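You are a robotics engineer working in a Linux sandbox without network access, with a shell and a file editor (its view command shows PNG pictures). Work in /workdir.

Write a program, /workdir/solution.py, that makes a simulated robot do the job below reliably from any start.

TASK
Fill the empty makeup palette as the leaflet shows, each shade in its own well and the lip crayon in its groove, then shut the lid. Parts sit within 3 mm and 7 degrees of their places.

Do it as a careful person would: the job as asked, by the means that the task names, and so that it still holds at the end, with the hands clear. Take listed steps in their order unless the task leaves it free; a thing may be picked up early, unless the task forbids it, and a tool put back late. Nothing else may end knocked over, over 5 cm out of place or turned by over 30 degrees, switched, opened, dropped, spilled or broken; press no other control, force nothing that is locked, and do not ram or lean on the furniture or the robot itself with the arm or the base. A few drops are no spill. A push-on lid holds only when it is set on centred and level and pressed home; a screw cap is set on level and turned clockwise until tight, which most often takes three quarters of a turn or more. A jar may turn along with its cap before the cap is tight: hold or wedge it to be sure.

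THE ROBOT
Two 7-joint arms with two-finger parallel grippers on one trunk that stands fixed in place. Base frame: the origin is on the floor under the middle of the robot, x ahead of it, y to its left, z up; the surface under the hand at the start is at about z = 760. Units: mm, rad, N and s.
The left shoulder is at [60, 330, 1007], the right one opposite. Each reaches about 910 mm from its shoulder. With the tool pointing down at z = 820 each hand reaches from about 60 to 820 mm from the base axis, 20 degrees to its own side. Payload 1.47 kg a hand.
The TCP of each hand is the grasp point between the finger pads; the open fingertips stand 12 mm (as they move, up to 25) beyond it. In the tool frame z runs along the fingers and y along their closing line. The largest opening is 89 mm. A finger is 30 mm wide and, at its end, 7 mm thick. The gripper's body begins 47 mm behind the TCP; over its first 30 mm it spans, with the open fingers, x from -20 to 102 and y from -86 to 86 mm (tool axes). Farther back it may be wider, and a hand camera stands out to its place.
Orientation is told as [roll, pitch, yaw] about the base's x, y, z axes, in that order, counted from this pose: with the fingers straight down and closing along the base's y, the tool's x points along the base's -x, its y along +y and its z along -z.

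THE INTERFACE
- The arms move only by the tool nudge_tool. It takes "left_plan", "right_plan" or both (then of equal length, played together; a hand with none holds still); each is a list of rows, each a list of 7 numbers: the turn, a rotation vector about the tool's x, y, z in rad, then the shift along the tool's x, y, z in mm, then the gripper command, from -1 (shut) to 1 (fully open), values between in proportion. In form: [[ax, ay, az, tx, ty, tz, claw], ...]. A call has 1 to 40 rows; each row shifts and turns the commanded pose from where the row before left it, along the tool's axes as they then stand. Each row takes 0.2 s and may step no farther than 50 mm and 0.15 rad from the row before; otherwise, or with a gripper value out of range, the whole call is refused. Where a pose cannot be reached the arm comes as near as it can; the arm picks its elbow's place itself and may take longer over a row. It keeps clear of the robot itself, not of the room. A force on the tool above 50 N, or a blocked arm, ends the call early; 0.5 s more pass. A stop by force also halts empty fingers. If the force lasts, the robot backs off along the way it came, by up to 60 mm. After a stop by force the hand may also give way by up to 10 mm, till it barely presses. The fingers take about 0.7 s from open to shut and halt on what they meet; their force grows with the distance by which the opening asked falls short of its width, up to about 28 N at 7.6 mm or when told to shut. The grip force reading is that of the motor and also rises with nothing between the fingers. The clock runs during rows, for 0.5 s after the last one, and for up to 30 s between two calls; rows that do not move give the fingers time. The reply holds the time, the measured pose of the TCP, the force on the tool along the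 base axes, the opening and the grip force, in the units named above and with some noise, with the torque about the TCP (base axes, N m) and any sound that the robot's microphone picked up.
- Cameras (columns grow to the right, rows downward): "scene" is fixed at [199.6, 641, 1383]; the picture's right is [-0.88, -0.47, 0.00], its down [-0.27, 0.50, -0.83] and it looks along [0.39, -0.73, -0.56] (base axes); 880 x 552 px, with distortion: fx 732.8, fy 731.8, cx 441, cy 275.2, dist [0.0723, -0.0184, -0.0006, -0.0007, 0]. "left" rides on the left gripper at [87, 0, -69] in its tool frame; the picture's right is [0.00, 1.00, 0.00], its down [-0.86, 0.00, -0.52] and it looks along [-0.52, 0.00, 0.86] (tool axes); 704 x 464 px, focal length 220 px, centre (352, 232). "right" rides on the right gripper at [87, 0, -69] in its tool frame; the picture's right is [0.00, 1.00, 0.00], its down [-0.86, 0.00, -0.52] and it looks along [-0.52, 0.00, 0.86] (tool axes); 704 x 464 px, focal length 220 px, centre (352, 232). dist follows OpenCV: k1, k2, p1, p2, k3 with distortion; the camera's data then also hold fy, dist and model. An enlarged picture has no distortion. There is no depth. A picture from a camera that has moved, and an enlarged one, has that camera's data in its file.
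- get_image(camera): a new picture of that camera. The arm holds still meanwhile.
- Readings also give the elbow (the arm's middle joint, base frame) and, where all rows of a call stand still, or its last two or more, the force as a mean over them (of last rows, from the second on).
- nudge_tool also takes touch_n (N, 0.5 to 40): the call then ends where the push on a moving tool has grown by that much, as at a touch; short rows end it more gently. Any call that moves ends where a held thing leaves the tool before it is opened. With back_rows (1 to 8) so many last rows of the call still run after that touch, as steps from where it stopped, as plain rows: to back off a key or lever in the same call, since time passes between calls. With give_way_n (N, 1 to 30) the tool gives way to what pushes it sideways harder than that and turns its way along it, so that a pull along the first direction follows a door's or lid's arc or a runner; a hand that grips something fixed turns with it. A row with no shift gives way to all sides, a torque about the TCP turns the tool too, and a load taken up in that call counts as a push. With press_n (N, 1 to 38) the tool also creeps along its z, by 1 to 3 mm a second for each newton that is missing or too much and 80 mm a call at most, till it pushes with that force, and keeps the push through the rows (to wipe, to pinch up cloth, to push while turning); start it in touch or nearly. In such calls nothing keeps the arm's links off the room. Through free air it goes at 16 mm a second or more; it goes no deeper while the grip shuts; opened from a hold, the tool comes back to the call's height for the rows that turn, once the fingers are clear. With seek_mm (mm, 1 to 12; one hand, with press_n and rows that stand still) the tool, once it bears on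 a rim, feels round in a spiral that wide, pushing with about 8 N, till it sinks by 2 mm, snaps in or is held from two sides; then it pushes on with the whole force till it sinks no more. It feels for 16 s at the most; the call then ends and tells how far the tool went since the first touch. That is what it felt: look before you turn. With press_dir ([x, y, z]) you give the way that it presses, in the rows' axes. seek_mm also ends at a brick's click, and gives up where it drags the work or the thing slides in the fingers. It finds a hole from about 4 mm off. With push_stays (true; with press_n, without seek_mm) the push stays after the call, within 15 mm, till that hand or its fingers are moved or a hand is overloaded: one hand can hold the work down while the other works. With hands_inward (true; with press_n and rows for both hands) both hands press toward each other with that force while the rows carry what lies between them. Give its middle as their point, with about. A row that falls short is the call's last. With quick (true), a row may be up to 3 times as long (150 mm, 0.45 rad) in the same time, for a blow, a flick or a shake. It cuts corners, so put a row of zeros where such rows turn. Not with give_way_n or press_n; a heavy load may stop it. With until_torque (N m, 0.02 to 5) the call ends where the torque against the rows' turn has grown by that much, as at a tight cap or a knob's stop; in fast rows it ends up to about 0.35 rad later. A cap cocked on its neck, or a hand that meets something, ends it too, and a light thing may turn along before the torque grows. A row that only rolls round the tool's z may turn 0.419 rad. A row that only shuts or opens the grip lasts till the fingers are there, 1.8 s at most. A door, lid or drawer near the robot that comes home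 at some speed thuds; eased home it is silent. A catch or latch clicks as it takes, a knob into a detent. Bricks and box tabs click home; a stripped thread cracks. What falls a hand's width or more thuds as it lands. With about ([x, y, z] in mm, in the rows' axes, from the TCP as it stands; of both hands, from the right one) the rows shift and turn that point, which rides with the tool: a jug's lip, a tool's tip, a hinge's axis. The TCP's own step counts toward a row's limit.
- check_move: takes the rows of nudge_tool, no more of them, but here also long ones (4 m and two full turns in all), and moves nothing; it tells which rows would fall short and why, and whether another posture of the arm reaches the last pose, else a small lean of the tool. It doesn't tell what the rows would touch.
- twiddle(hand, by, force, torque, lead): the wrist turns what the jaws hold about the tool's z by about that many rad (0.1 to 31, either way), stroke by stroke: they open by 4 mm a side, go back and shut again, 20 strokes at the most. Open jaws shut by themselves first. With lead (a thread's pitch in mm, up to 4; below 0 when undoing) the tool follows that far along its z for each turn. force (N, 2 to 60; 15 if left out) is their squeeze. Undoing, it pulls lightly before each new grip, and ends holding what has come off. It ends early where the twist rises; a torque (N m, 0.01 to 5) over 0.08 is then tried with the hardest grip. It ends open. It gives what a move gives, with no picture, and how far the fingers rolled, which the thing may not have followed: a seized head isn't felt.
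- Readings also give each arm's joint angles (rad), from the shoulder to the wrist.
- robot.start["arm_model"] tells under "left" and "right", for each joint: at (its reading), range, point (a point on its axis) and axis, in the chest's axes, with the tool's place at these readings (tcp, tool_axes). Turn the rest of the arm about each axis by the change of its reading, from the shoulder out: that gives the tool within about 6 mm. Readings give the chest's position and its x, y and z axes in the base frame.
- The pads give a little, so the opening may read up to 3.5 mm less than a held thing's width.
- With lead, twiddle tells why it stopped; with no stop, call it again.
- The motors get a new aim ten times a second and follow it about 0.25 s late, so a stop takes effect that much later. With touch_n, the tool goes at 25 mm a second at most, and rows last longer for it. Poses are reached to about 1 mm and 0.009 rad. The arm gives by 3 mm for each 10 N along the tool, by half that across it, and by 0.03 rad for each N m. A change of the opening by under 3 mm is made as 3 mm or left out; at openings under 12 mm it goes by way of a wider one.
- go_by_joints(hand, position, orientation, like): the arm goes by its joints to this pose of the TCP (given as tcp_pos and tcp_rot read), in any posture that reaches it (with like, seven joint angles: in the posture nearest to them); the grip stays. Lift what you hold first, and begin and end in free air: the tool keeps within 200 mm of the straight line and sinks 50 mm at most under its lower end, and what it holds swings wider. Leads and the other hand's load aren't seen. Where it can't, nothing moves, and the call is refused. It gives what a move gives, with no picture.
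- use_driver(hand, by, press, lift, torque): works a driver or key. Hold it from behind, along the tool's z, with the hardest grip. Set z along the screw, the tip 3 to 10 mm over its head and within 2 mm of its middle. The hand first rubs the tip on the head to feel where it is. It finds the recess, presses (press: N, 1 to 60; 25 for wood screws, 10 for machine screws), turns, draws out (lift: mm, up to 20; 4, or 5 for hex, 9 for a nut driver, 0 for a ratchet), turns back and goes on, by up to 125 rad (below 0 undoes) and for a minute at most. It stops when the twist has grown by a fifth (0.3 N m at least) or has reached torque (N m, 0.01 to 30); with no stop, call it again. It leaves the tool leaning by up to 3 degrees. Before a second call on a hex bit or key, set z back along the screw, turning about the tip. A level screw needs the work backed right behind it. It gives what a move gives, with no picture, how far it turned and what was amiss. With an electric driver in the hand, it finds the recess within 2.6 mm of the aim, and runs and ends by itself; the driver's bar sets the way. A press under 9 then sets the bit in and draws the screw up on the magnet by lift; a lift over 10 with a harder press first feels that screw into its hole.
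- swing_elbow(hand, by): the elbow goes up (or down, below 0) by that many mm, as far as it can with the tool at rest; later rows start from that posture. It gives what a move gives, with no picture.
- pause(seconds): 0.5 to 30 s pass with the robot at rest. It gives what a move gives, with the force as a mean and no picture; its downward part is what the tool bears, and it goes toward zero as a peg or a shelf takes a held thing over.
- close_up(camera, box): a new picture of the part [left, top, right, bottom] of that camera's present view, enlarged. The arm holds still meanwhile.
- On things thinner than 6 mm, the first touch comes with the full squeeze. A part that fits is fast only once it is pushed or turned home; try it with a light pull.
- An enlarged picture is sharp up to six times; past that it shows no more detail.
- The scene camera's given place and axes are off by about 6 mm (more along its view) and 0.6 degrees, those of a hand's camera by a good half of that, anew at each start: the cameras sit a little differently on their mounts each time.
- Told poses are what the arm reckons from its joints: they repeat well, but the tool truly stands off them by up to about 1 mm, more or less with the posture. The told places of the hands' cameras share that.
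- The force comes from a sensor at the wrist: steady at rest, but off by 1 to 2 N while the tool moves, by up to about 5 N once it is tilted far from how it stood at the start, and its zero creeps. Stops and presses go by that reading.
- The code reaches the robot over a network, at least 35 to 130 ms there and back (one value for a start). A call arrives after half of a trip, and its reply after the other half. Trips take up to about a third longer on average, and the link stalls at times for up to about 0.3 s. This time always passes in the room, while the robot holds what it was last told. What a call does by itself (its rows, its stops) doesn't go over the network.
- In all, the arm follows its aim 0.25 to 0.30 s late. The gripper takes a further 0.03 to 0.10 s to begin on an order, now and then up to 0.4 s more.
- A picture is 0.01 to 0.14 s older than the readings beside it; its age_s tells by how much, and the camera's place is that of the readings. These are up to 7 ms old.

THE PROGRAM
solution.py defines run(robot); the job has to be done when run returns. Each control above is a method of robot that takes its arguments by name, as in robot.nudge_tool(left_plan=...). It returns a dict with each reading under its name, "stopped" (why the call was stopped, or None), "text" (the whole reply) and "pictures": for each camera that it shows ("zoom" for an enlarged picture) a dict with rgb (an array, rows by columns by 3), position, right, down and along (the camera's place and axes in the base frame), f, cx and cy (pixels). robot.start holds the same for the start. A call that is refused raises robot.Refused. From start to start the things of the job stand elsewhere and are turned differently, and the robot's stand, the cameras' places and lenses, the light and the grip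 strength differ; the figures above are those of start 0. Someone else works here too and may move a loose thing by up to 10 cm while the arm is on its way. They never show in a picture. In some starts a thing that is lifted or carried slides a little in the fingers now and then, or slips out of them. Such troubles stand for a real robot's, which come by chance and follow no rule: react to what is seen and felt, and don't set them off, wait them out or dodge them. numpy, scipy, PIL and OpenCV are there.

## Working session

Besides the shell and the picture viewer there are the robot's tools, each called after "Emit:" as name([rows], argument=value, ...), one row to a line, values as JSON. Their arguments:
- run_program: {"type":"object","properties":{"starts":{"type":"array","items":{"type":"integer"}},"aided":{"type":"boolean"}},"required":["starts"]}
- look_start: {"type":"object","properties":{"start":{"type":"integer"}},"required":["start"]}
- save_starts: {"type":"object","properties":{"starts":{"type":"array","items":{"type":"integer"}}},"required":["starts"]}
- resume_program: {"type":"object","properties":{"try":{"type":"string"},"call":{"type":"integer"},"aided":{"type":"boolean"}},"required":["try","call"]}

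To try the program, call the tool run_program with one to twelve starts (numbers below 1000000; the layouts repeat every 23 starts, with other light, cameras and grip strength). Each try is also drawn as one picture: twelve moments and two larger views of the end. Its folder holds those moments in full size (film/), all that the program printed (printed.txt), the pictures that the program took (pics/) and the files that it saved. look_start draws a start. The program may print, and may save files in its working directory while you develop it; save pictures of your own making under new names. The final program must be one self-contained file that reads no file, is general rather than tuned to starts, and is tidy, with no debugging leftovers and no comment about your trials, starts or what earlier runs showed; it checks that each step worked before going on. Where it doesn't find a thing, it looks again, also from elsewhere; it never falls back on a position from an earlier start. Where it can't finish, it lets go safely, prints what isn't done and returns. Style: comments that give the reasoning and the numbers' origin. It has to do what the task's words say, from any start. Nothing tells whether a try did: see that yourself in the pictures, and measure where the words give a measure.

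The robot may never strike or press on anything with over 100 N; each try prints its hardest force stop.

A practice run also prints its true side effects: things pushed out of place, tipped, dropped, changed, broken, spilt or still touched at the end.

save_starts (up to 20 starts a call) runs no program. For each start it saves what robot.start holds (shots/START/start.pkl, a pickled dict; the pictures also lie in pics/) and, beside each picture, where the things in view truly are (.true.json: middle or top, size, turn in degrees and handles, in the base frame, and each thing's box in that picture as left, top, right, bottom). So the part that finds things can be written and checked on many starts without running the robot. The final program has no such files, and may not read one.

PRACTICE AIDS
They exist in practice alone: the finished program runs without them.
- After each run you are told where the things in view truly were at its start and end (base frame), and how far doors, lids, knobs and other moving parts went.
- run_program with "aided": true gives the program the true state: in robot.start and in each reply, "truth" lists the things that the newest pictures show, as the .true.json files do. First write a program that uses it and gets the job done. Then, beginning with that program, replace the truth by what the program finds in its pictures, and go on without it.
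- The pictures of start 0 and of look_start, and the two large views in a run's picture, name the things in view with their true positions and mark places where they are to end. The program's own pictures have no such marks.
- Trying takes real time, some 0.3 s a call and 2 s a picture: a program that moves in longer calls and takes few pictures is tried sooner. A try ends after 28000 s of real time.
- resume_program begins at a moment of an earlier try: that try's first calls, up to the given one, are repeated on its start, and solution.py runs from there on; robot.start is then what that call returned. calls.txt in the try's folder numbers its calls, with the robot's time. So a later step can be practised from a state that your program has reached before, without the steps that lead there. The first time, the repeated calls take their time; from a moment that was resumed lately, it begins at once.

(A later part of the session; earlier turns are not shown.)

```bash
cd /workdir; cat src/e_plan.py
```

```text
# ---------------------------------------------------------------------------------------------
# What the arms can reach, and what the hands would touch
# ---------------------------------------------------------------------------------------------

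SIDE = {"left": 1, "right": -1}
SHOULDER = {hand: np.array([60.0, 330.0 * side, 1007.0]) for hand, side in SIDE.items()}
DOWN = np.diag([-1.0, 1.0, -1.0])   # the tool's axes at roll = pitch = yaw = 0
WIDEST = 89.0
# From the arm's model: the wrist lies 247 mm up the tool's axis and 76 mm off it, and at most 649 mm
# from the shoulder. The last joint's stops leave out 5 degrees of yaw on each side of the arm's bearing.
WRIST_UP, WRIST_OFF = 247.0, 76.0
STRETCH = (230.0, 640.0)
YAW_GAP = 0.17


def poses_of(stances):
    """Tool poses from stances. A stance is x, y, z, yaw, and the lean as a level rotation vector."""
    stances = np.atleast_2d(stances)
    leans = Rotation.from_rotvec(np.c_[stances[:, 4:], np.zeros(len(stances))])
    poses = np.tile(np.eye(4), (len(stances), 1, 1))
    poses[:, :3, :3] = (leans * Rotation.from_rotvec(np.outer(stances[:, 3], EZ))).as_matrix() @ DOWN
    poses[:, :3, 3] = stances[:, :3]
    return poses


def middle_yaw(hand, places):
    """The yaw that puts the last joint in the middle of its range."""
    out = places[..., :2] - SHOULDER[hand][:2]
    return np.arctan2(out[..., 1], out[..., 0]) + SIDE[hand] * np.pi


def crossing(hand, place):
    """How far a place lies over on the other hand's side."""
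    return max(-place[1] * SIDE[hand], 0)


def stance_of(hand, pose, last_joint=0.0):
    """The stance of a pose, with the yaw counted so that the last joint is nearest to that angle."""
    up = -pose[:3, 2]
    lean = unit(np.cross(EZ, up)) * np.arccos(np.clip(up[2], -1, 1))
    yaw = yaw_of(turn(-lean) @ pose[:3, :3] @ DOWN)
    middle = middle_yaw(hand, pose[:3, 3]) + SIDE[hand] * last_joint
    return np.r_[pose[:3, 3], middle + wrap(yaw - middle), lean[:2]]


def between(a, b, step, angle):
    """Evenly spaced stances from a to b, no more than `step` mm and `angle` rad apart."""
    count = max(np.linalg.norm((b - a)[:3]) / step, np.linalg.norm((b - a)[3:]) / angle)
    return np.linspace(a, b, max(int(np.ceil(count)), 1) + 1)


def strain(hand, stances):
    """For each stance: 0 where the arm is at ease, up to about 5 near its limits, infinite beyond them."""
    stances = np.atleast_2d(stances)
    axes = poses_of(stances)[:, :3, 2]
    out = stances[:, :3] - WRIST_UP * axes - SHOULDER[hand]
    along = (out * axes).sum(1)
    stretch = np.hypot(along, np.linalg.norm(out - along[:, None] * axes, axis=1) - WRIST_OFF)
    yaw_left = np.pi - YAW_GAP - np.abs(stances[:, 3] - middle_yaw(hand, stances))
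    cost = (np.maximum(stretch - STRETCH[1] + 28, 0) / 12) ** 2 + np.maximum(0.15 - yaw_left, 0) * 10
    return np.where((stretch > STRETCH[0]) & (stretch < STRETCH[1]) & (yaw_left > 0), cost, np.inf)


def fingertip(width):
    """How far the fingertips stand beyond the TCP. They swing on 55 mm links: 12 mm open, 25 mm near shut."""
    return np.sqrt(55 ** 2 - (width / 2 - 9.0) ** 2) - 30.0


def box_points(low, high, spacing):
    """Points all over the surface of a box."""
    axes = [np.linspace(a, b, int(np.ceil((b - a) / spacing)) + 1) for a, b in zip(low, high)]
    points = np.stack(np.meshgrid(*axes), -1).reshape(-1, 3)
    return points[(np.isclose(points, low) | np.isclose(points, high)).any(1)]


@functools.lru_cache(None)
def hand_points(width):
    """The hand's surface in the tool frame, from the task's figures and from pictures of the other hand."""
    inner, tip = width / 2, fingertip(width)
    links = np.linspace((0, inner + 18, -15), (0, 56 + width / 3, -45), 5)
    links = np.vstack([links, np.linspace(links[-1], (0, 53, -85), 4)])
    finger = np.vstack([box_points((-15.5, inner, tip - 10), (15.5, inner + 7, tip), 5.5),
                        box_points((-16, inner, -25), (16, inner + 13, tip - 10), 11),
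                        links + 10 * EX, links - 10 * EX])
    return np.vstack([finger, finger * (1, -1, 1),
                      box_points((-28, -53, -85), (28, 53, -47), 19),       # body
                      box_points((-38, -53, -200), (38, 53, -85), 20),
                      box_points((74, -15, -100), (111, 15, -66), 19),      # camera and its strut
                      box_points((38, -8, -125), (74, 8, -85), 20),
                      box_points((-57, -25, -120), (-33, 25, -82), 19)])    # the housing opposite


@functools.lru_cache(None)
def part_points(kind):
    points = box_points(np.negative(HALF[kind]), HALF[kind], 7)
    if kind != "square":
        across = [0, 1] if kind == "round" else [0, 2]
        points[:, across] *= np.minimum(1, HALF[kind][0] / np.maximum(np.hypot(*points.T[across]), 1))[:, None]
    return points


class Solid:
    """A box or an upright cylinder, grown by a margin."""

    def __init__(self, pose, low, high, margin=0.0, cylinder=False):
        self.pose = pose @ frame(np.add(low, high) / 2)
        self.half, self.margin, self.cylinder = np.subtract(high, low) / 2, margin, cylinder

    @classmethod
    def of_part(cls, kind, pose, margin):
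        return cls(pose, np.negative(HALF[kind]), HALF[kind], margin, kind == "round")

    def distances(self, points):
        local = np.abs((points - self.pose[:3, 3]) @ self.pose[:3, :3])
        if self.cylinder:
            local[:, 0], local[:, 1] = np.hypot(local[:, 0], local[:, 1]), 0
        out = local - self.half
        return np.linalg.norm(np.maximum(out, 0), axis=1) + np.minimum(out.max(1), 0) - self.margin


def in_sight(points, eye, solids, reach=90):
    """Which points no solid hides. Only the first `reach` mm toward the eye are looked at."""
    rays = points[:, None] + unit(eye - points)[:, None] * np.arange(2, reach, 3.0)[:, None]
    seen = np.ones(len(points), bool)
    for solid in solids:
        seen &= solid.distances(rays.reshape(-1, 3)).reshape(rays.shape[:2]).min(1) > 0
    return seen


AMPLE = 8.0     # room beyond this isn't measured


def room_round(stances, points, solids):
    """For each stance, the least distance between any solid and points that ride with the tool."""
    poses = poses_of(stances)
    cloud = (points @ poses[:, :3, :3].transpose(0, 2, 1) + poses[:, None, :3, 3]).reshape(-1, 3)
    least = np.full(len(cloud), AMPLE)
    for solid in solids:
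        extent = np.abs(solid.pose[:3, :3]) @ solid.half + solid.margin + AMPLE
        near = np.flatnonzero(cloud[:, 2] < solid.pose[2, 3] + extent[2])
        near = near[(np.abs(cloud[near] - solid.pose[:3, 3]) < extent).all(1)]
        least[near] = np.minimum(least[near], solid.distances(cloud[near]))
    return least.reshape(len(poses), -1).min(1)


def find_route(hand, start, goal, points, solids):
    """The stances to pass through on a clear way to the goal, or None.

    Places over and round both ends are joined into a graph, and only the legs of its shortest way are
    checked. Ways that keep low and back from the table's front edge are preferred, so that a part that
    slips doesn't fall far.
    """
    # Either end may lie within the solids' margins. Near that end the way may do so too, but no deeper.
    leeway = np.minimum(room_round([start, goal], points, solids), 0) - 0.1

    def clear(a, b):
        stances = between(a, b, 6, 0.05)
        near = np.linalg.norm(stances[:, None, :3] - [start[:3], goal[:3]], axis=-1) < 40
        in_reach = np.isfinite(strain(hand, stances[len(stances) // 2:] if a is start else stances)).all()
        return in_reach and (room_round(stances, points, solids) >= (near * leeway).min(1)).all()

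    if clear(start, goal):
        return [goal]
    vias = [end + np.r_[-back * poses_of(end)[0, :3, 2], 0, 0, 0] for end in (start, goal) for back in (40, 90, 150)]
    for share, z in itertools.product((0, 0.5, 1), (0, 880, 965)):
        base = start + share * (goal - start)
        base[2] = max(base[2], z)
        for x, y in ((60, 0), (-130, 0), *itertools.product((0, -60), (0, -90, 90)), (0, -210), (0, 210)):
            vias += [np.r_[base[:3] + (x, y, 0), start[3:] + turned * (goal - start)[3:]] for turned in (0, 1)]
    vias = np.unique(np.array(vias), axis=0)
    vias = vias[np.isfinite(strain(hand, vias)) & (room_round(vias, points, solids) > 3)]
    nodes = [start, goal, *vias]
    table = np.array(nodes)
    lengths = np.linalg.norm((table[:, None] - table) * (1, 1, 3, 40, 40, 40), axis=-1) + 40
    lengths += 6 * np.maximum(min(start[0], goal[0]) - table[:, 0], 0)
    checked = set()
    while True:
        _, before = dijkstra(lengths, indices=0, return_predecessors=True)
        if before[1] < 0:
            return None
        way = [1]
        while way[0] != 0:
            way.insert(0, before[way[0]])
        for i, j in zip(way, way[1:]):
            if (i, j) not in checked and not clear(nodes[i], nodes[j]):
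                lengths[i, j] = lengths[j, i] = np.inf
                break
            checked.add((i, j))
        else:
            return [nodes[i] for i in way[1:]]


# ---------------------------------------------------------------------------------------------
# Ways to take and to set down a part
# ---------------------------------------------------------------------------------------------

# How far the fingertips reach below a part's top. A seated part stands 8 mm above the deck; the crayon
# has to be held past its middle, so it is let go a little above its seat.
BITE = {"square": 6.5, "round": 6.5, "crayon": 9.5}
SPARE_OPENINGS = (12.0, 6.0)    # on the way down to a part: where there is room, and in a tight place
RELEASE_OPENING = 5.0   # on letting go: pans in the palette stand only 12 mm apart
TAKE_HOVER = 34.0       # these two carry a part's underside 8 mm or more over the others
SET_HOVER = 22.0
LEANS = (0, -0.12, 0.12, -0.24, 0.24, -0.36, 0.36, -0.5, 0.5)


def breadth(kind):
    return 2 * HALF[kind][0]


def twins(kind, pose):
    """The poses in which a part looks and fits the same."""
    if kind == "crayon":
        across = unit(np.cross(pose[:3, 1], EZ))
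        pose = frame(pose[:3, 3], np.column_stack([across, pose[:3, 1], np.cross(across, pose[:3, 1])]))
        return [pose @ level(0, 0, 0, yaw) @ frame(axes=turn(roll * EY))
                for yaw in (0, np.pi) for roll in (0, -0.08, 0.08, -0.16, 0.16, -0.35, 0.35)]
    count = 4 if kind == "square" else 24
    return [pose @ level(0, 0, 0, 2 * np.pi * i / count) for i in range(count)]


def grip_on(kind, lean):
    """The tool's pose in a part's frame, closing along the part's x and leaning about it.

    Leaning outward lengthens the reach. It dips one corner of the fingertips, which then sets the
    depth and is brought toward the part's middle.
    """
    axes = turn(lean * EX) @ turn(np.pi / 2 * EZ) @ DOWN
    tips = np.array([0, np.clip(35 * lean, -9, 9), HALF[kind][2] - BITE[kind] + 15.5 * abs(np.sin(lean))])
    return frame(tips - fingertip(breadth(kind)) * axes[:, 2], axes)


def deep_grip(kind, lean):
    """A grip at any lean, with the fingertips 2 mm short of the planes of the faces they point at."""
    axes = turn(lean * EX) @ turn(np.pi / 2 * EZ) @ DOWN
    tips = np.sign(axes[:, 2].round(3)) * (np.subtract(HALF[kind], 2) - 15.5 * np.abs(axes[:, 0]))
    return frame(tips - fingertip(breadth(kind)) * axes[:, 2], axes)


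def plain_grips(kind):
    """(the least it costs, grip) for each grip on a part that lies face up."""
    return [((lean / 0.25) ** 2, grip_on(kind, lean)) for lean in LEANS]


def turning_grips(kind):
    """The same for a tumbled pan: square to each face, and aslant on each edge.

    Held on an edge, it turns by a quarter as the tool goes from a lean of 35 degrees on the camera's side
    to one of 55 on the other. Both leave 23 mm under the hand's back.
    """
    return [(0, deep_grip(kind, np.radians(90 * face + lean))) for lean in (0, 35) for face in range(4)]


def rolled(kind, pose, quarters):
    """A pan that lies face up at this pose, after so many quarter turns in place."""
    rise = (HALF[kind][1] - HALF[kind][2]) * (quarters % 2)
    return shifted(pose, rise * EZ) @ frame(axes=turn(quarters * np.pi / 2 * EX))


def above_take(tool):
    return shifted(tool, TAKE_HOVER * tool[:3, 2] / tool[2, 2])


def above_set(tool):
    return shifted(tool, SET_HOVER * EZ)


def approach_cost(hand, tool, hover, width, solids):
    """How awkward it is to come down from `hover` to `tool`; infinite where it can't be done."""
    # Leaning farther, the hand's back would come down among the parts, or the wrist would have to flip.
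    outward = tool[:2, 2] @ unit(tool[:2, 3] - SHOULDER[hand][:2])
    if tool[2, 2] > -0.55 or tool[2, 0] < -0.6 or abs(outward) > 0.62:
        return np.inf
    low, high = stance_of(hand, tool), stance_of(hand, hover)
    cost = strain(hand, [low, high]).max()
    if np.isinf(cost) or abs(low[3] - high[3]) > 1:
        return np.inf
    room = room_round(np.linspace(low, high, 4), hand_points(width), solids).min()
    return cost + np.square(low[4:] / 0.25).sum() + max(4 - room, 0) / 2 if room > 0 else np.inf


def lifted_clear(tool, kind, surface):
    """The tool's pose, raised as far as it takes to keep the fingertips off a level surface."""
    lowest = apply(tool, hand_points(breadth(kind)))[:, 2].min()
    return shifted(tool, max(surface + 0.6 - lowest, 0) * EZ)


def holding(kind, pose, grip):
    """The tool's pose on a part. One that lies wholly or partly in a well is gripped higher up."""
    underside = apply(pose, part_points(kind))[:, 2].min()
    return lifted_clear(pose @ grip, kind, DECK if underside > BOARD + 6 else max(underside, TABLE))


def ways_to_take(hand, kind, pose, grip, opening, solids):
    """(cost, the tool's yaw, twin) of each way to take a part at `pose` with this grip."""
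    ways = []
    for twin in twins(kind, pose):
        tool = holding(kind, twin, grip)
        cost = approach_cost(hand, tool, above_take(tool), opening, solids)
        ways.append((cost + 2 * (tool - twin @ grip)[2, 3], stance_of(hand, tool)[3], twin))
    return [way for way in ways if np.isfinite(way[0])]


def ways_to_set(hand, kind, pose, grip, solids):
    """The same for setting a part down, on the board or in a well."""
    ways = []
    for twin in twins(kind, pose):
        tool = holding(kind, twin, grip)
        drop = tool[2, 3] - (twin @ grip)[2, 3]
        if drop < WELL_DEPTH - 1.5:
            cost = approach_cost(hand, tool, above_set(tool), breadth(kind) + RELEASE_OPENING, solids)
            ways.append((cost + drop / 2, stance_of(hand, tool)[3], twin))
    return [way for way in ways if np.isfinite(way[0])]


Move = collections.namedtuple("Move", "cost hand grip opening source target")
NO_MOVE = Move(np.inf, None, None, None, None, None)


def best_move(kind, source, target, solids, grips=plain_grips):
    """The easiest way for one hand to bring a part from one pose to another."""
    best = NO_MOVE
    for opening, extra in zip(np.add(SPARE_OPENINGS, breadth(kind)), (0, 4)):
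        for (least, grip), hand in itertools.product(grips(kind), SIDE):
            if extra + least > best.cost:
                break
            sets = ways_to_set(hand, kind, target, grip, solids)
            takes = ways_to_take(hand, kind, source, grip, opening, solids) if sets else ()
            for take, put in itertools.product(takes, sets):
                cost = extra + take[0] + put[0] + 0.25 * abs(take[1] - put[1])
                if cost < best.cost:
                    best = Move(cost, hand, grip, opening, take[2], put[2])
    return best


def can_take(part, solids):
    grips = turning_grips(part.kind) if part.tumbled else plain_grips(part.kind)
    return any(ways_to_take(hand, part.kind, part.pose, grip, breadth(part.kind) + SPARE_OPENINGS[-1], solids)
               for (_, grip), hand in itertools.product(grips, SIDE))


# ---------------------------------------------------------------------------------------------
# Ways to push with shut fingers
# ---------------------------------------------------------------------------------------------

def tips_of(axes, depth):
    """The lowest `depth` mm of the shut fingers, from the TCP and along the base's axes."""
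    points = hand_points(0) @ axes.T
    return points[points[:, 2] < points[:, 2].min() + depth]


def on_lid(lid, across, axes, closing):
    """The tool's pose in which the shut fingers just bear on the lid, reaching 10 mm below its front edge."""
    length = LID_LENGTH + TAB_LENGTH * (closing and across == 0)    # the tab is flush with the glass
    edge = apply(lid, (-length, across, LID_THICKNESS * closing))
    normal = lid[:3, 2] if closing else -lid[:3, 2]
    tips = tips_of(axes, 10.1)
    anchor = np.r_[tips[:, :2].mean(0), tips[:, 2].min() + 10]
    away = normal * (1, 1, 0)
    return frame(edge - anchor - away * ((tips - anchor) @ normal).min() / (away @ normal), axes)


def easiest_path(case, path_for, solids):
    """(cost, hand, stances) of the easiest path of shut fingers, which path_for(tool axes) gives as poses."""
    best = (np.inf, None, None)
    place = path_for(DOWN)[0][:3, 3]
    for lean, hand, yaw in itertools.product((0, 0.12, 0.24, 0.36, 0.48, 0.6, 0.72), SIDE, np.arange(8) * np.pi / 4):
        sideways = np.cross(unit((place - SHOULDER[hand]) * (1, 1, 0)), EZ)
        axes = turn(lean * sideways) @ turn((yaw_of(case) + yaw) * EZ) @ DOWN
        stances = np.array([stance_of(hand, pose) for pose in path_for(axes)])
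        # The fingers go edge first: their broad sides have a step, under which the lid's edge would catch.
        awkward = 10 * abs(np.sin(yaw)) + (lean / 0.25) ** 2 + abs(stances[0, 3]) / 4 + crossing(hand, place) / 200
        cost = strain(hand, stances).max() + awkward
        if cost < best[0] and np.ptp(stances[:, 3]) < 1 and room_round(stances, hand_points(0), solids).min() > 0:
            best = (cost, hand, stances)
    return best


def fingertip_path(case, places, solids):
    """The same for bringing the fingertips to these places."""
    return easiest_path(case, lambda axes: [frame(at - tips_of(axes, 0.5).mean(0), axes) for at in places], solids)


def lid_path(case, start, end, solids):
    """The same for pushing the lid from one angle to another: in its middle, or near a corner if that is far easier."""
    closing = end < start
    lids = [lid_pose(case, angle) for angle in np.linspace(start, end, int(abs(end - start) / 0.04) + 2)]

    def path_for(across, axes):
        poses = [on_lid(lid, across, axes, closing) for lid in lids]
        # The run-up is short, as there are only 45 mm between the open lid and the leaflet.
        return [shifted(poses[0], (8 if closing else -12) * case[:3, 0]), *poses]

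    paths = {across: easiest_path(case, functools.partial(path_for, across), solids) for across in (0, -85, 85)}
    return paths[min(paths, key=lambda across: paths[across][0] + abs(across) / 30)]
```

```bash
cd /workdir; cat src/h_job.py
```

```text
# ---------------------------------------------------------------------------------------------
# The job
# ---------------------------------------------------------------------------------------------

IN_FINGERS = (1.0, 10, 5, 0.3, 0.02, 0.02)      # a held part can only slide and turn between the pads
IN_WELL = (3, 3, 0.5, 0.005, 0.005, 0.1)        # a seated one is level
NO_LID = -1.5   # fingers this far below a shut lid's top are halfway to the parts under it
EASY = 6.0      # a move that costs more is compared with going by way of a spot on the board
# The rows of a stir: out to a circle of radius 1, round it and back.
STIR = np.array([r * turn(i * np.pi / 8 * EZ)[:2, 0] for i, r in enumerate([0, 0.5, *[1] * 16, 0.5, 0, 0])])


def sits(kind, seat, pose):
    """Whether both ends of a part lie where they do on its well's floor. On the rim it is 6 mm higher."""
    ends = np.outer((-1, 1), EY) * HALF[kind][1] + LINE_Z * EZ
    return np.linalg.norm(apply(pose, ends) - apply(seat, ends), axis=1).max() < 2.4


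class Job(Scene):
    def __init__(self, robot):
        super().__init__(robot)
        self.upset = False      # whether the last step went wrong
        self.handled = None     # the part that the last step was about
        self.why = None         # what last went wrong

    def miss(self, part, near):
        """Forget where a part was, and search for it."""
        self.loose.remove(part)
        self.scan(near[:3, 3])

    def take(self, part, move):
        """Pick a part up. Gives False if it lies otherwise than planned for, and must be planned for anew."""
        arm, kind = self.arms[move.hand], part.kind
        self.handled, part.pose = part, move.source
        arm.opening = move.opening
        lookout = above_take(holding(kind, move.source, move.grip))
        self.go(arm, lookout)
        view = arm.look(part.pose[:3, 3], 1.8 if kind == "crayon" else 3.5)
        seen = fit_part(view, kind, part.pose, hiding=[self.deck(), *arm.fingers()])
        if self.recognise(part, seen):
            # Depth is the least sure. What lies neither in a well nor on top of something can't be above the board.
            sight, excess = part.pose[:3, 3] - view.eye, part.pose[2, 3] - BOARD - HALF[kind][2]
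            if 0 < excess < 7 and not self.on_deck(part):
                part.pose = shifted(part.pose, -excess * sight / sight[2])
        elif self.look_at(part):    # the lid may hide it from the hand that is about to take it
            say("  hidden")
            self.go(arm, lookout)
        else:
            say("  not there")
            self.miss(part, part.pose)
            return False
        say("  take", move.hand, part.pose[:3, 3], "change", *diff(move.source, part.pose), seen and seen.quality)
        return np.linalg.norm((part.pose - move.source)[:3, 3]) < 8 and self.pick_up(part, move)

    def pick_up(self, part, move):
        """Come down from just above a part, grip it and lift it. Gives False if there is no room for that."""
        arm, kind = self.arms[move.hand], part.kind
        tool = holding(kind, part.pose, move.grip)
        hover = above_take(tool)
        solids = self.solids(without=[part], margin=0.3)
        if np.isinf(approach_cost(arm.hand, tool, hover, arm.opening, solids)):
            return False
        arm.creep(shifted(tool, 0.35 * (hover - tool)[:3, 3]), 10)
        arm.creep(tool, 3, touch_n=5)
        if arm.pose[2, 3] - tool[2, 3] > 3:
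            raise Trouble("the fingers met something on the way down")
        arm.open_to(0)
        if not arm.grips(kind):
            say("  width", arm.width)
            arm.open_to(move.opening)
            raise Trouble("the grip missed")
        arm.part, arm.held, arm.taken_at = part, inverse(tool) @ part.pose, arm.pose
        # It is lifted straight up where there is room, so that it falls back onto its place if it slips.
        overhead = shifted(tool, TAKE_HOVER * EZ)
        if np.isfinite(approach_cost(arm.hand, tool, overhead, breadth(kind), solids)):
            hover = overhead
        if arm.creep(hover, 12):
            raise Trouble("the part slipped out")
        return True

    def measure_over_well(self, arm, well):
        """Measure the held part and the palette in one picture. Gives the palette's pose as the arm sees it."""
        kind, pose = arm.part.kind, arm.pose @ arm.held
        view = arm.look((pose[:3, 3] + seat_of(self.case, well)[:3, 3]) / 2, 1.9 if kind == "crayon" else 2.4)
        # Next to the pads its outline may lie in deep shade or in glare; then the rest has to do.
        seen = fit_part(view, kind, pose, IN_FINGERS) or fit_part(view, kind, pose, IN_FINGERS, arm.fingers())
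        if seen is None:
            raise Trouble("the part doesn't show in the fingers")
        say("  held", *diff(pose, seen.pose), seen.quality)
        arm.part.absorb(seen)
        arm.held = inverse(arm.pose) @ seen.pose
        if self.allotted().get(well) is not arm.part:
            raise Trouble("seen close up, the pan is of another shade")
        case = self.track_case(view, self.seated, arm.fingers())
        if case is None:
            raise Trouble("the palette isn't where it was")
        return case

    @staticmethod
    def sink(arm, seated, lowest):
        """Lower the tool toward the pose at which its part is seated, as far as `lowest`. Gives whether it went in."""
        # Each halt on the way down tells more about how far the arm stays behind its aim.
        for height, step in ((10, 8), (5, 3), (1.5, 2)):
            if arm.creep(shifted(seated, (WELL_DEPTH + height) * EZ), step):
                raise Trouble("the part slipped out")
        arm.creep(lowest, 1.2, touch_n=3)
        say("   in", (arm.pose - seated)[:3, 3], "drop", (lowest - seated)[2, 3])
        # The play is hardly more than the arm's own error, so a part often lands on the rim, where the tool
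        # reads 4 to 5 mm high. Stirred there, it sinks till it is on the floor or the fingertips are on the deck.
        below = seated[2, 3] + 2
        for radius in (1.2, 2.2):
            if arm.pose[2, 3] > below and arm.grips(arm.part.kind):
                arm.press(3, radius * STIR)
                say("   stir", (arm.pose - seated)[:3, 3], arm.reading("force"))
                below = max(below, lowest[2, 3] + 0.3)
        return arm.pose[2, 3] <= below or not arm.grips(arm.part.kind)

    def insert(self, arm, well, place):
        """Lower the held part into its well; `place` is its pose there in the palette's frame."""
        kind = arm.part.kind
        for _ in range(3):
            hover = above_set(self.case @ place @ inverse(arm.held))
            if kind == "crayon":    # it would hide its groove from the camera, so it waits a little beside it
                hover = min((shifted(hover, aside * self.case[:3, 0]) for aside in (-16, 16)),
                            key=lambda pose: strain(arm.hand, stance_of(arm.hand, pose))[0])
            self.go(arm, hover)
            arm.rest()
            seat = self.measure_over_well(arm, well) @ place
            tool = seat @ inverse(arm.held)
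            lowest = lifted_clear(tool, kind, seat[2, 3] + WELL_DEPTH - HALF[kind][2])
            width = breadth(kind) + RELEASE_OPENING
            solids = self.solids(without=[arm.part], margin=0.3)
            if (lowest[2, 3] - tool[2, 3] > WELL_DEPTH - 0.5
                    or np.isinf(approach_cost(arm.hand, shifted(lowest, EZ), above_set(lowest), width, solids))):
                raise Trouble("the part has slid too far in the fingers")
            if self.sink(arm, tool, lowest):
                return
            arm.creep(shifted(arm.pose, 12 * EZ), 6)
        raise Trouble("the part doesn't go into its well")

    @staticmethod
    def let_go(arm):
        part = arm.part
        part.pose = arm.pose @ arm.held
        arm.open_to(breadth(part.kind) + RELEASE_OPENING)
        arm.part = None
        arm.creep(shifted(arm.pose, SET_HOVER * EZ), 10)

    def check_seat(self, part, well):
        """Count a part as seated or as loose. Seen aslant, one that stands too high shows out of place."""
        self.handled, seen = part, None
        place = seat_of(self.case, well)[:3, 3]
        inward = 1 if place[1] < 0 else -1
        for x, y in ((-90, 0), (-70, 70)) if part.kind == "crayon" else ((20, 160), (-70, -90)):
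            view = self.overlook(place, 3.6, (x, y * inward))
            case = self.track_case(view, {*self.seated, well})
            if case is None:
                continue
            seat = min(twins(part.kind, seat_of(case, well)), key=lambda twin: np.abs(twin - part.pose).sum())
            # Height and tilt are less surely seen than whether the whole outline fits at the floor's height.
            for spread, least in ((IN_WELL, 2.55), (ANYHOW, WELL_SEEN)):
                seen = fit_part(view, part.kind, seat, spread, [self.deck()])
                say("  seat", well, *((*diff(seat, seen.pose), seen.quality) if seen else ()))
                if seen is not None and seen.quality > least and sits(part.kind, seat, seen.pose):
                    part.absorb(seen)
                    if well not in self.seated:
                        self.loose.remove(part)
                        self.seated[well] = part
                    return
        if case is None:
            raise Trouble("the palette isn't where it was")
        if self.seated.pop(well, None):
            self.loose.append(part)
        if seen is None:
            raise Trouble("the part doesn't show in its well")
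        part.absorb(seen)

    def set_down(self, arm, tool):
        """Lower the held part by touch, and let it go."""
        self.go(arm, above_set(tool))
        for force in (4, 7):    # the force reading may jump as the arm sets off
            if arm.grips(arm.part.kind) and arm.pose[2, 3] - tool[2, 3] > 3:
                arm.creep(shifted(tool, -EZ), 2.5, touch_n=force)
        say("  down", (arm.pose - tool)[:3, 3], arm.reading("force"))
        self.let_go(arm)

    def free_spots(self, part, bound_for):
        """Up to 40 different poses on bare board for a part. Roomy ones near its way and the robot come first."""
        view = self.overlook(self.case[:3, 3] - (80, 0, 14), 1.15, offset=(-20, 0), z=1000)
        points, room = bare_board(view, self.case)
        spots = []
        for row, column in np.argwhere(room[::5, ::5] > (13 if part.kind == "crayon" else 24)) * 5:
            for yaw in (0, np.pi / 4, np.pi / 2, -np.pi / 4) if part.kind == "crayon" else (0,):
                pose = level(*points[row, column, :2], BOARD + 7, yaw)
                line = apply(pose, np.outer(np.linspace(-1, 1, 7) * (HALF[part.kind][1] - HALF[part.kind][0]), EY))
                cells = np.clip(((line - points[0, 0])[:, :2] / 2).round().astype(int), 0, np.subtract(room.shape, 1))
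                if room[tuple(cells.T)].min() > 13:
                    way = gap(pose, part.pose) + gap(pose, bound_for)
                    spots.append((way / 100 + (pose[0, 3] - self.case[0, 3] + abs(pose[1, 3]) / 2) / 50
                                  - min(room[row, column], 35) / 5, pose))
        chosen = []
        for _, pose in sorted(spots, key=lambda spot: spot[0]):
            if len(chosen) < 40 and all(gap(pose, c) > 25 or abs(yaw_of(pose) - yaw_of(c)) > 0.1 for c in chosen):
                chosen.append(pose)
        return chosen

    def by_way_of_a_spot(self, part, well):
        """(whole cost, first move) of setting a part on the board, from where a hand can bring it to its well."""
        seat = seat_of(self.case, well)
        now = self.solids(without=[part])
        then = self.solids(without=[part, *filter(self.on_deck, self.loose)], lid=LID_OPEN)
        best = (np.inf, NO_MOVE)
        for tried, pose in enumerate(self.free_spots(part, seat)):
            if best[0] < 3 or (tried >= 10 and np.isfinite(best[0])):
                break
            second = best_move(part.kind, pose, seat, then)
            if second.cost < best[0]:
                first = best_move(part.kind, part.pose, pose, now)
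                if first.cost + second.cost < best[0]:
                    best = (first.cost + second.cost, first)
        return best

    def set_aside(self, part, well, below=np.inf):
        """Move a part to a better spot on the board, if that can be done for less than a cost."""
        if part.tumbled:
            self.turn_over(part)
            return True
        cost, move = self.by_way_of_a_spot(part, well)
        say("  by spot", cost, move.hand, None if move.target is None else move.target[:3, 3])
        if cost < below and self.take(part, move):
            self.set_down(self.arms[move.hand], move.target @ move.grip)
            if not self.look_at(part):
                raise Trouble("the part doesn't show where it was set down")
        return cost < below

    def drag(self, part):
        """Draw a part that no grip reaches toward free room, with shut fingers on its top. It may fall over."""
        points = apply(part.pose, part_points(part.kind))
        top = points[points[:, 2] > points[:, 2].max() - 2].mean(0)
        bodies = self.bodies(without=[part])
        ways = sorted((turn(i * np.pi / 4 * EZ) @ self.case[:3, 0] * 30 for i in range(8)),
                      key=lambda way: sum(1 / max(body.distances(points + way).min(), 1) for body in bodies))
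        for way, lid in itertools.product(ways[:4], (LID_OPEN, LID_UPRIGHT)):
            _, hand, stances = fingertip_path(self.case, [top + 15 * EZ, top - 3 * EZ, top + way, top + way + 15 * EZ],
                                              self.solids(without=[part], lid=lid))
            if hand is not None:
                break
        else:
            raise Trouble("a part can't be reached")
        say("  drag", top, way, hand, stances[1], np.degrees(lid))
        self.swing_lid(lid)
        arm, self.handled, self.upset = self.arms[hand], part, True
        arm.open_to(0)
        self.go(arm, poses_of(stances[0])[0])
        arm.move(stances[1], 2, touch_n=3)
        arm.press(3, np.linspace((0, 0), way[:2], 11))
        say("  dragged", arm.pose[:3, 3] - stances[2][:3], arm.reading("force"))
        arm.move(stances[3], 10)
        part.pose = shifted(part.pose, way)

    def place_to_roll(self, part, solids):
        """A pan's poses face up, on edge and face down on a spot where a hand can lean to both sides."""
        best = (np.inf, None)
        for tried, spot in enumerate(self.free_spots(part, part.pose)):
            if tried >= 6 and np.isfinite(best[0]):
                break
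            for yaw in np.arange(8) * np.pi / 4:
                stages = [rolled(part.kind, spot @ level(0, 0, 0, yaw), quarters) for quarters in range(3)]
                cost = tried / 2
                for lower, higher in zip(stages, stages[1:]):
                    if cost < best[0]:
                        cost += best_move(part.kind, higher, lower, solids, turning_grips).cost
                if cost < best[0]:
                    best = (cost, stages)
        if best[1] is None:
            raise Trouble("there is no room to turn a pan over")
        return best[1]

    def turn_over(self, part):
        """Turn a tumbled pan face up, a quarter turn at a time."""
        self.handled = part
        solids = self.solids(without=[part])
        stages = self.place_to_roll(part, solids)
        while stages:
            moves = [best_move(part.kind, part.pose, stage, solids, turning_grips) for stage in stages]
            left = np.argmin([move.cost + 25 * quarters for quarters, move in enumerate(moves)])
            move, stages = moves[left], stages[:left]
            if move is NO_MOVE:
                self.drag(part)
                return
            arm, part.pose = self.arms[move.hand], move.source
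            say("  roll", left, move.cost, move.hand, stance_of(move.hand, move.source @ move.grip), stance_of(move.hand, move.target @ move.grip))
            arm.opening = move.opening
            self.go(arm, above_take(holding(part.kind, part.pose, move.grip)))
            if not self.pick_up(part, move):
                raise Trouble("there is no room to take a tumbled pan")
            self.set_down(arm, move.target @ move.grip)
        if not self.look_at(part):
            raise Trouble("the pan doesn't show face up")

    def fill(self, well):
        """One step toward filling a well: bring its part there, or clear the way for that."""
        allotted = self.allotted()
        if well not in allotted:
            self.scan(near=self.case[:3, 3])
            if well not in self.allotted():
                raise Missing("its part isn't found")
            return
        part, seat = allotted[well], seat_of(self.case, well)
        say("well", well, part.pose[:3, 3], part.shade - self.shades[well], part.burnt, self.arms["left"].reply["time"], self.arms["right"].reply["time"])
        for w, other in allotted.items():
            if np.linalg.norm((other.pose - seat_of(self.case, w))[:3, 3]) < 4 and not other.tumbled:
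                self.check_seat(other, w)
                if w in self.seated:
                    return
        self.handled = part
        others = {w: other for w, other in allotted.items() if w != well}
        for w, other in others.items():
            if self.on_deck(other) and self.set_aside(other, w):
                return
        if not can_take(part, self.solids(without=[part], lid=LID_OPEN)):
            if can_take(part, self.solids(without=[part], lid=LID_UPRIGHT)):
                self.swing_lid(LID_UPRIGHT)     # it lies under the open lid
                blocker = well
            else:
                blocker = min(others, key=lambda w: gap(others[w].pose, part.pose), default=well)
            if gap(allotted[blocker].pose, part.pose) > 90 or not self.set_aside(allotted[blocker], blocker):
                self.drag(part)
            return
        self.swing_lid(LID_OPEN)
        move = best_move(part.kind, part.pose, seat, self.solids(without=[part]))
        say("  direct", move.cost, move.hand, move.opening)
        if move.cost > EASY and self.set_aside(part, well, below=move.cost - 2):
            return
        if move is NO_MOVE:
            raise Trouble("its part can't be brought to its well")
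        arm, place = self.arms[move.hand], inverse(self.case) @ move.target
        if self.take(part, move):
            self.insert(arm, well, place)
            self.let_go(arm)
            self.check_seat(part, well)

    def inspect(self):
        """Look at every filled well once more: a later part or a slip may have upset it."""
        parts = dict(self.seated)
        for well, part in parts.items():
            self.check_seat(part, well)
        for well, (part, _) in self.match(list(parts.values()), list(parts)).items():
            if part is not parts[well] and well in self.seated:
                say("  wrong shade in", well)
                self.loose.append(self.seated.pop(well))

    def push_lid(self, to):
        """Push the lid with shut fingers along its arc, as far toward this angle as it gives way."""
        _, hand, stances = lid_path(self.case, self.lid, to, self.solids(without=["lid"]))
        if hand is None:
            raise Trouble("the lid can't be reached")
        say("lid", hand, stances[0], stances[-1])
        arm = self.arms[hand]
        arm.open_to(0)
        self.go(arm, poses_of(stances[0])[0])
        arm.play(stances[1:], touch_n=6)    # the lid takes about 2 N
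        reached = np.linalg.norm((stances - arm.aim)[:, :3], axis=1).argmin()
        say("  swung", reached, len(stances), arm.reading("force"))
        arm.move(stances[max(reached - 3, 0)], 10)
        self.lid += (to - self.lid) * reached / (len(stances) - 1)

    def swing_lid(self, to):
        if abs(to - self.lid) > 0.1:
            self.push_lid(to)
            self.find_lid()
            if abs(to - self.lid) > 0.1:
                raise Trouble("the lid didn't follow the fingers")

    @staticmethod
    def press_lid(arm, shut, force):
        """Come down on the lid till it clicks or bears this force. `shut` is the stance on a shut lid.

        Gives the height over that: about 1 mm if the lid is shut, 6 on the catch, below 0 with no lid there.
        """
        arm.clicked, unloaded = False, np.array(arm.reading("force"))
        arm.move(shut, 2, touch_n=2.5)
        # Each 2 mm adds 3.5 N through the arm's give. A press by force would strike the lid as the catch
        # gives way; this one eases off.
        for _ in range(25):
            height = arm.pose[2, 3] - shut[2]
            say("  press", height, arm.reading("force"), arm.clicked)
            if arm.clicked or np.linalg.norm(arm.reading("force") - unloaded) > force or height < NO_LID:
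                break
            arm.move(arm.aim - np.r_[2 * EZ, 0, 0, 0], 3)
        arm.move(shut + np.r_[16 * EZ, 0, 0, 0], 6)
        return height

    def shut_lid(self):
        """Ease the lid over, press on its front edge until the catch takes, and feel whether it stays down."""
        if self.lid > LID_FALLS:
            self.push_lid(0.3)      # any farther, and the fingers would reach down to the parts
        if self.lid > LID_FALLS:
            raise Trouble("the lid doesn't give way")
        self.lid = 0.0
        spot = apply(self.case, (-CASE_HALF[0] + 8, 0, LID_THICKNESS))
        _, hand, stances = fingertip_path(self.case, [spot + 50 * EZ, spot], self.solids(without=["lid"]))
        if hand is None:
            raise Trouble("the lid can't be reached")
        say("lid press", hand, stances[1])
        arm = self.arms[hand]
        arm.open_to(0)
        self.go(arm, poses_of(stances[0])[0])
        self.press_lid(arm, stances[1], 43)     # a catch takes up to 35 N at the tab, which has more leverage
        height = self.press_lid(arm, stances[1], 3)
        arm.move(stances[0], 15)
        if height < NO_LID:
            self.lid = LID_OPEN
            raise Trouble("the lid hasn't come down")
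        if height > 4.2:
            raise Trouble("the catch hasn't taken")

    def empty_hands(self):
        """Put back what a hand still holds, and bring the hands up."""
        for arm in self.arms.values():
            if arm.part is not None and arm.grips(arm.part.kind):
                self.set_down(arm, arm.taken_at)
            elif arm.part is not None:
                arm.part.pose, arm.part = arm.pose @ arm.held, None
            if arm.pose[2, 3] < DECK + 30:
                arm.creep(shifted(arm.pose, SET_HOVER * EZ), 10)

    def recover(self):
        """After a step went wrong, look again at all that it may have changed."""
        self.empty_hands()
        if self.case is not None:
            self.find_case()
        if self.shades is not None and self.lid > LID_FALLS:
            self.find_lid()
        part = self.handled
        if part in self.loose:
            tumbled = part.tumbled
            part.pose = level(*part.pose[:2, 3], min(part.pose[2, 3], DECK + 7), yaw_of(part.pose))
            if not self.look_at(part) and not (tumbled and self.survey(part)):
                self.miss(part, part.pose)
        self.upset = False

    def persist(self, step, done=lambda: True, tries=4):
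        """Repeat a step until it is done. Gives whether it is."""
        for _ in range(tries):
            try:
                if self.upset:
                    self.recover()
                step()
                if done():
                    return True
            except (Trouble, self.robot.Refused) as trouble:
                say("TROUBLE", trouble)
                self.upset, self.why = True, trouble
                if isinstance(trouble, Missing):
                    break
        return False

    def run(self):
        """Do the job. Gives what is left undone, or None."""
        for step in (self.find_case, self.calibrate_cameras, self.read_leaflet, self.find_lid, self.find_parts):
            if not self.persist(step):
                return "the palette isn't filled and its lid isn't shut"
        say("case", self.case[:3, 3], np.degrees(yaw_of(self.case)), [a.mount[:3, 3] for a in self.arms.values()])
        for _ in range(2):
            for well in self.empty_wells():
                self.persist(lambda: well in self.seated or self.fill(well), lambda: well in self.seated, tries=8)
            if self.persist(self.inspect) and not self.empty_wells():
                return None if self.persist(self.shut_lid, tries=6) else "the lid isn't shut"
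        return f"wells {self.empty_wells()} aren't filled, and the lid is left open"

    def withdraw(self):
        self.empty_hands()
        for arm in self.arms.values():
            self.park(arm)


def run(robot):
    job = Job(robot)
    undone = job.run()
    if undone:
        print(f"Not done: {undone} (the last trouble: {job.why}).")
    job.upset = False
    if not job.persist(job.withdraw):
        print("Not done: the hands aren't withdrawn.")
```

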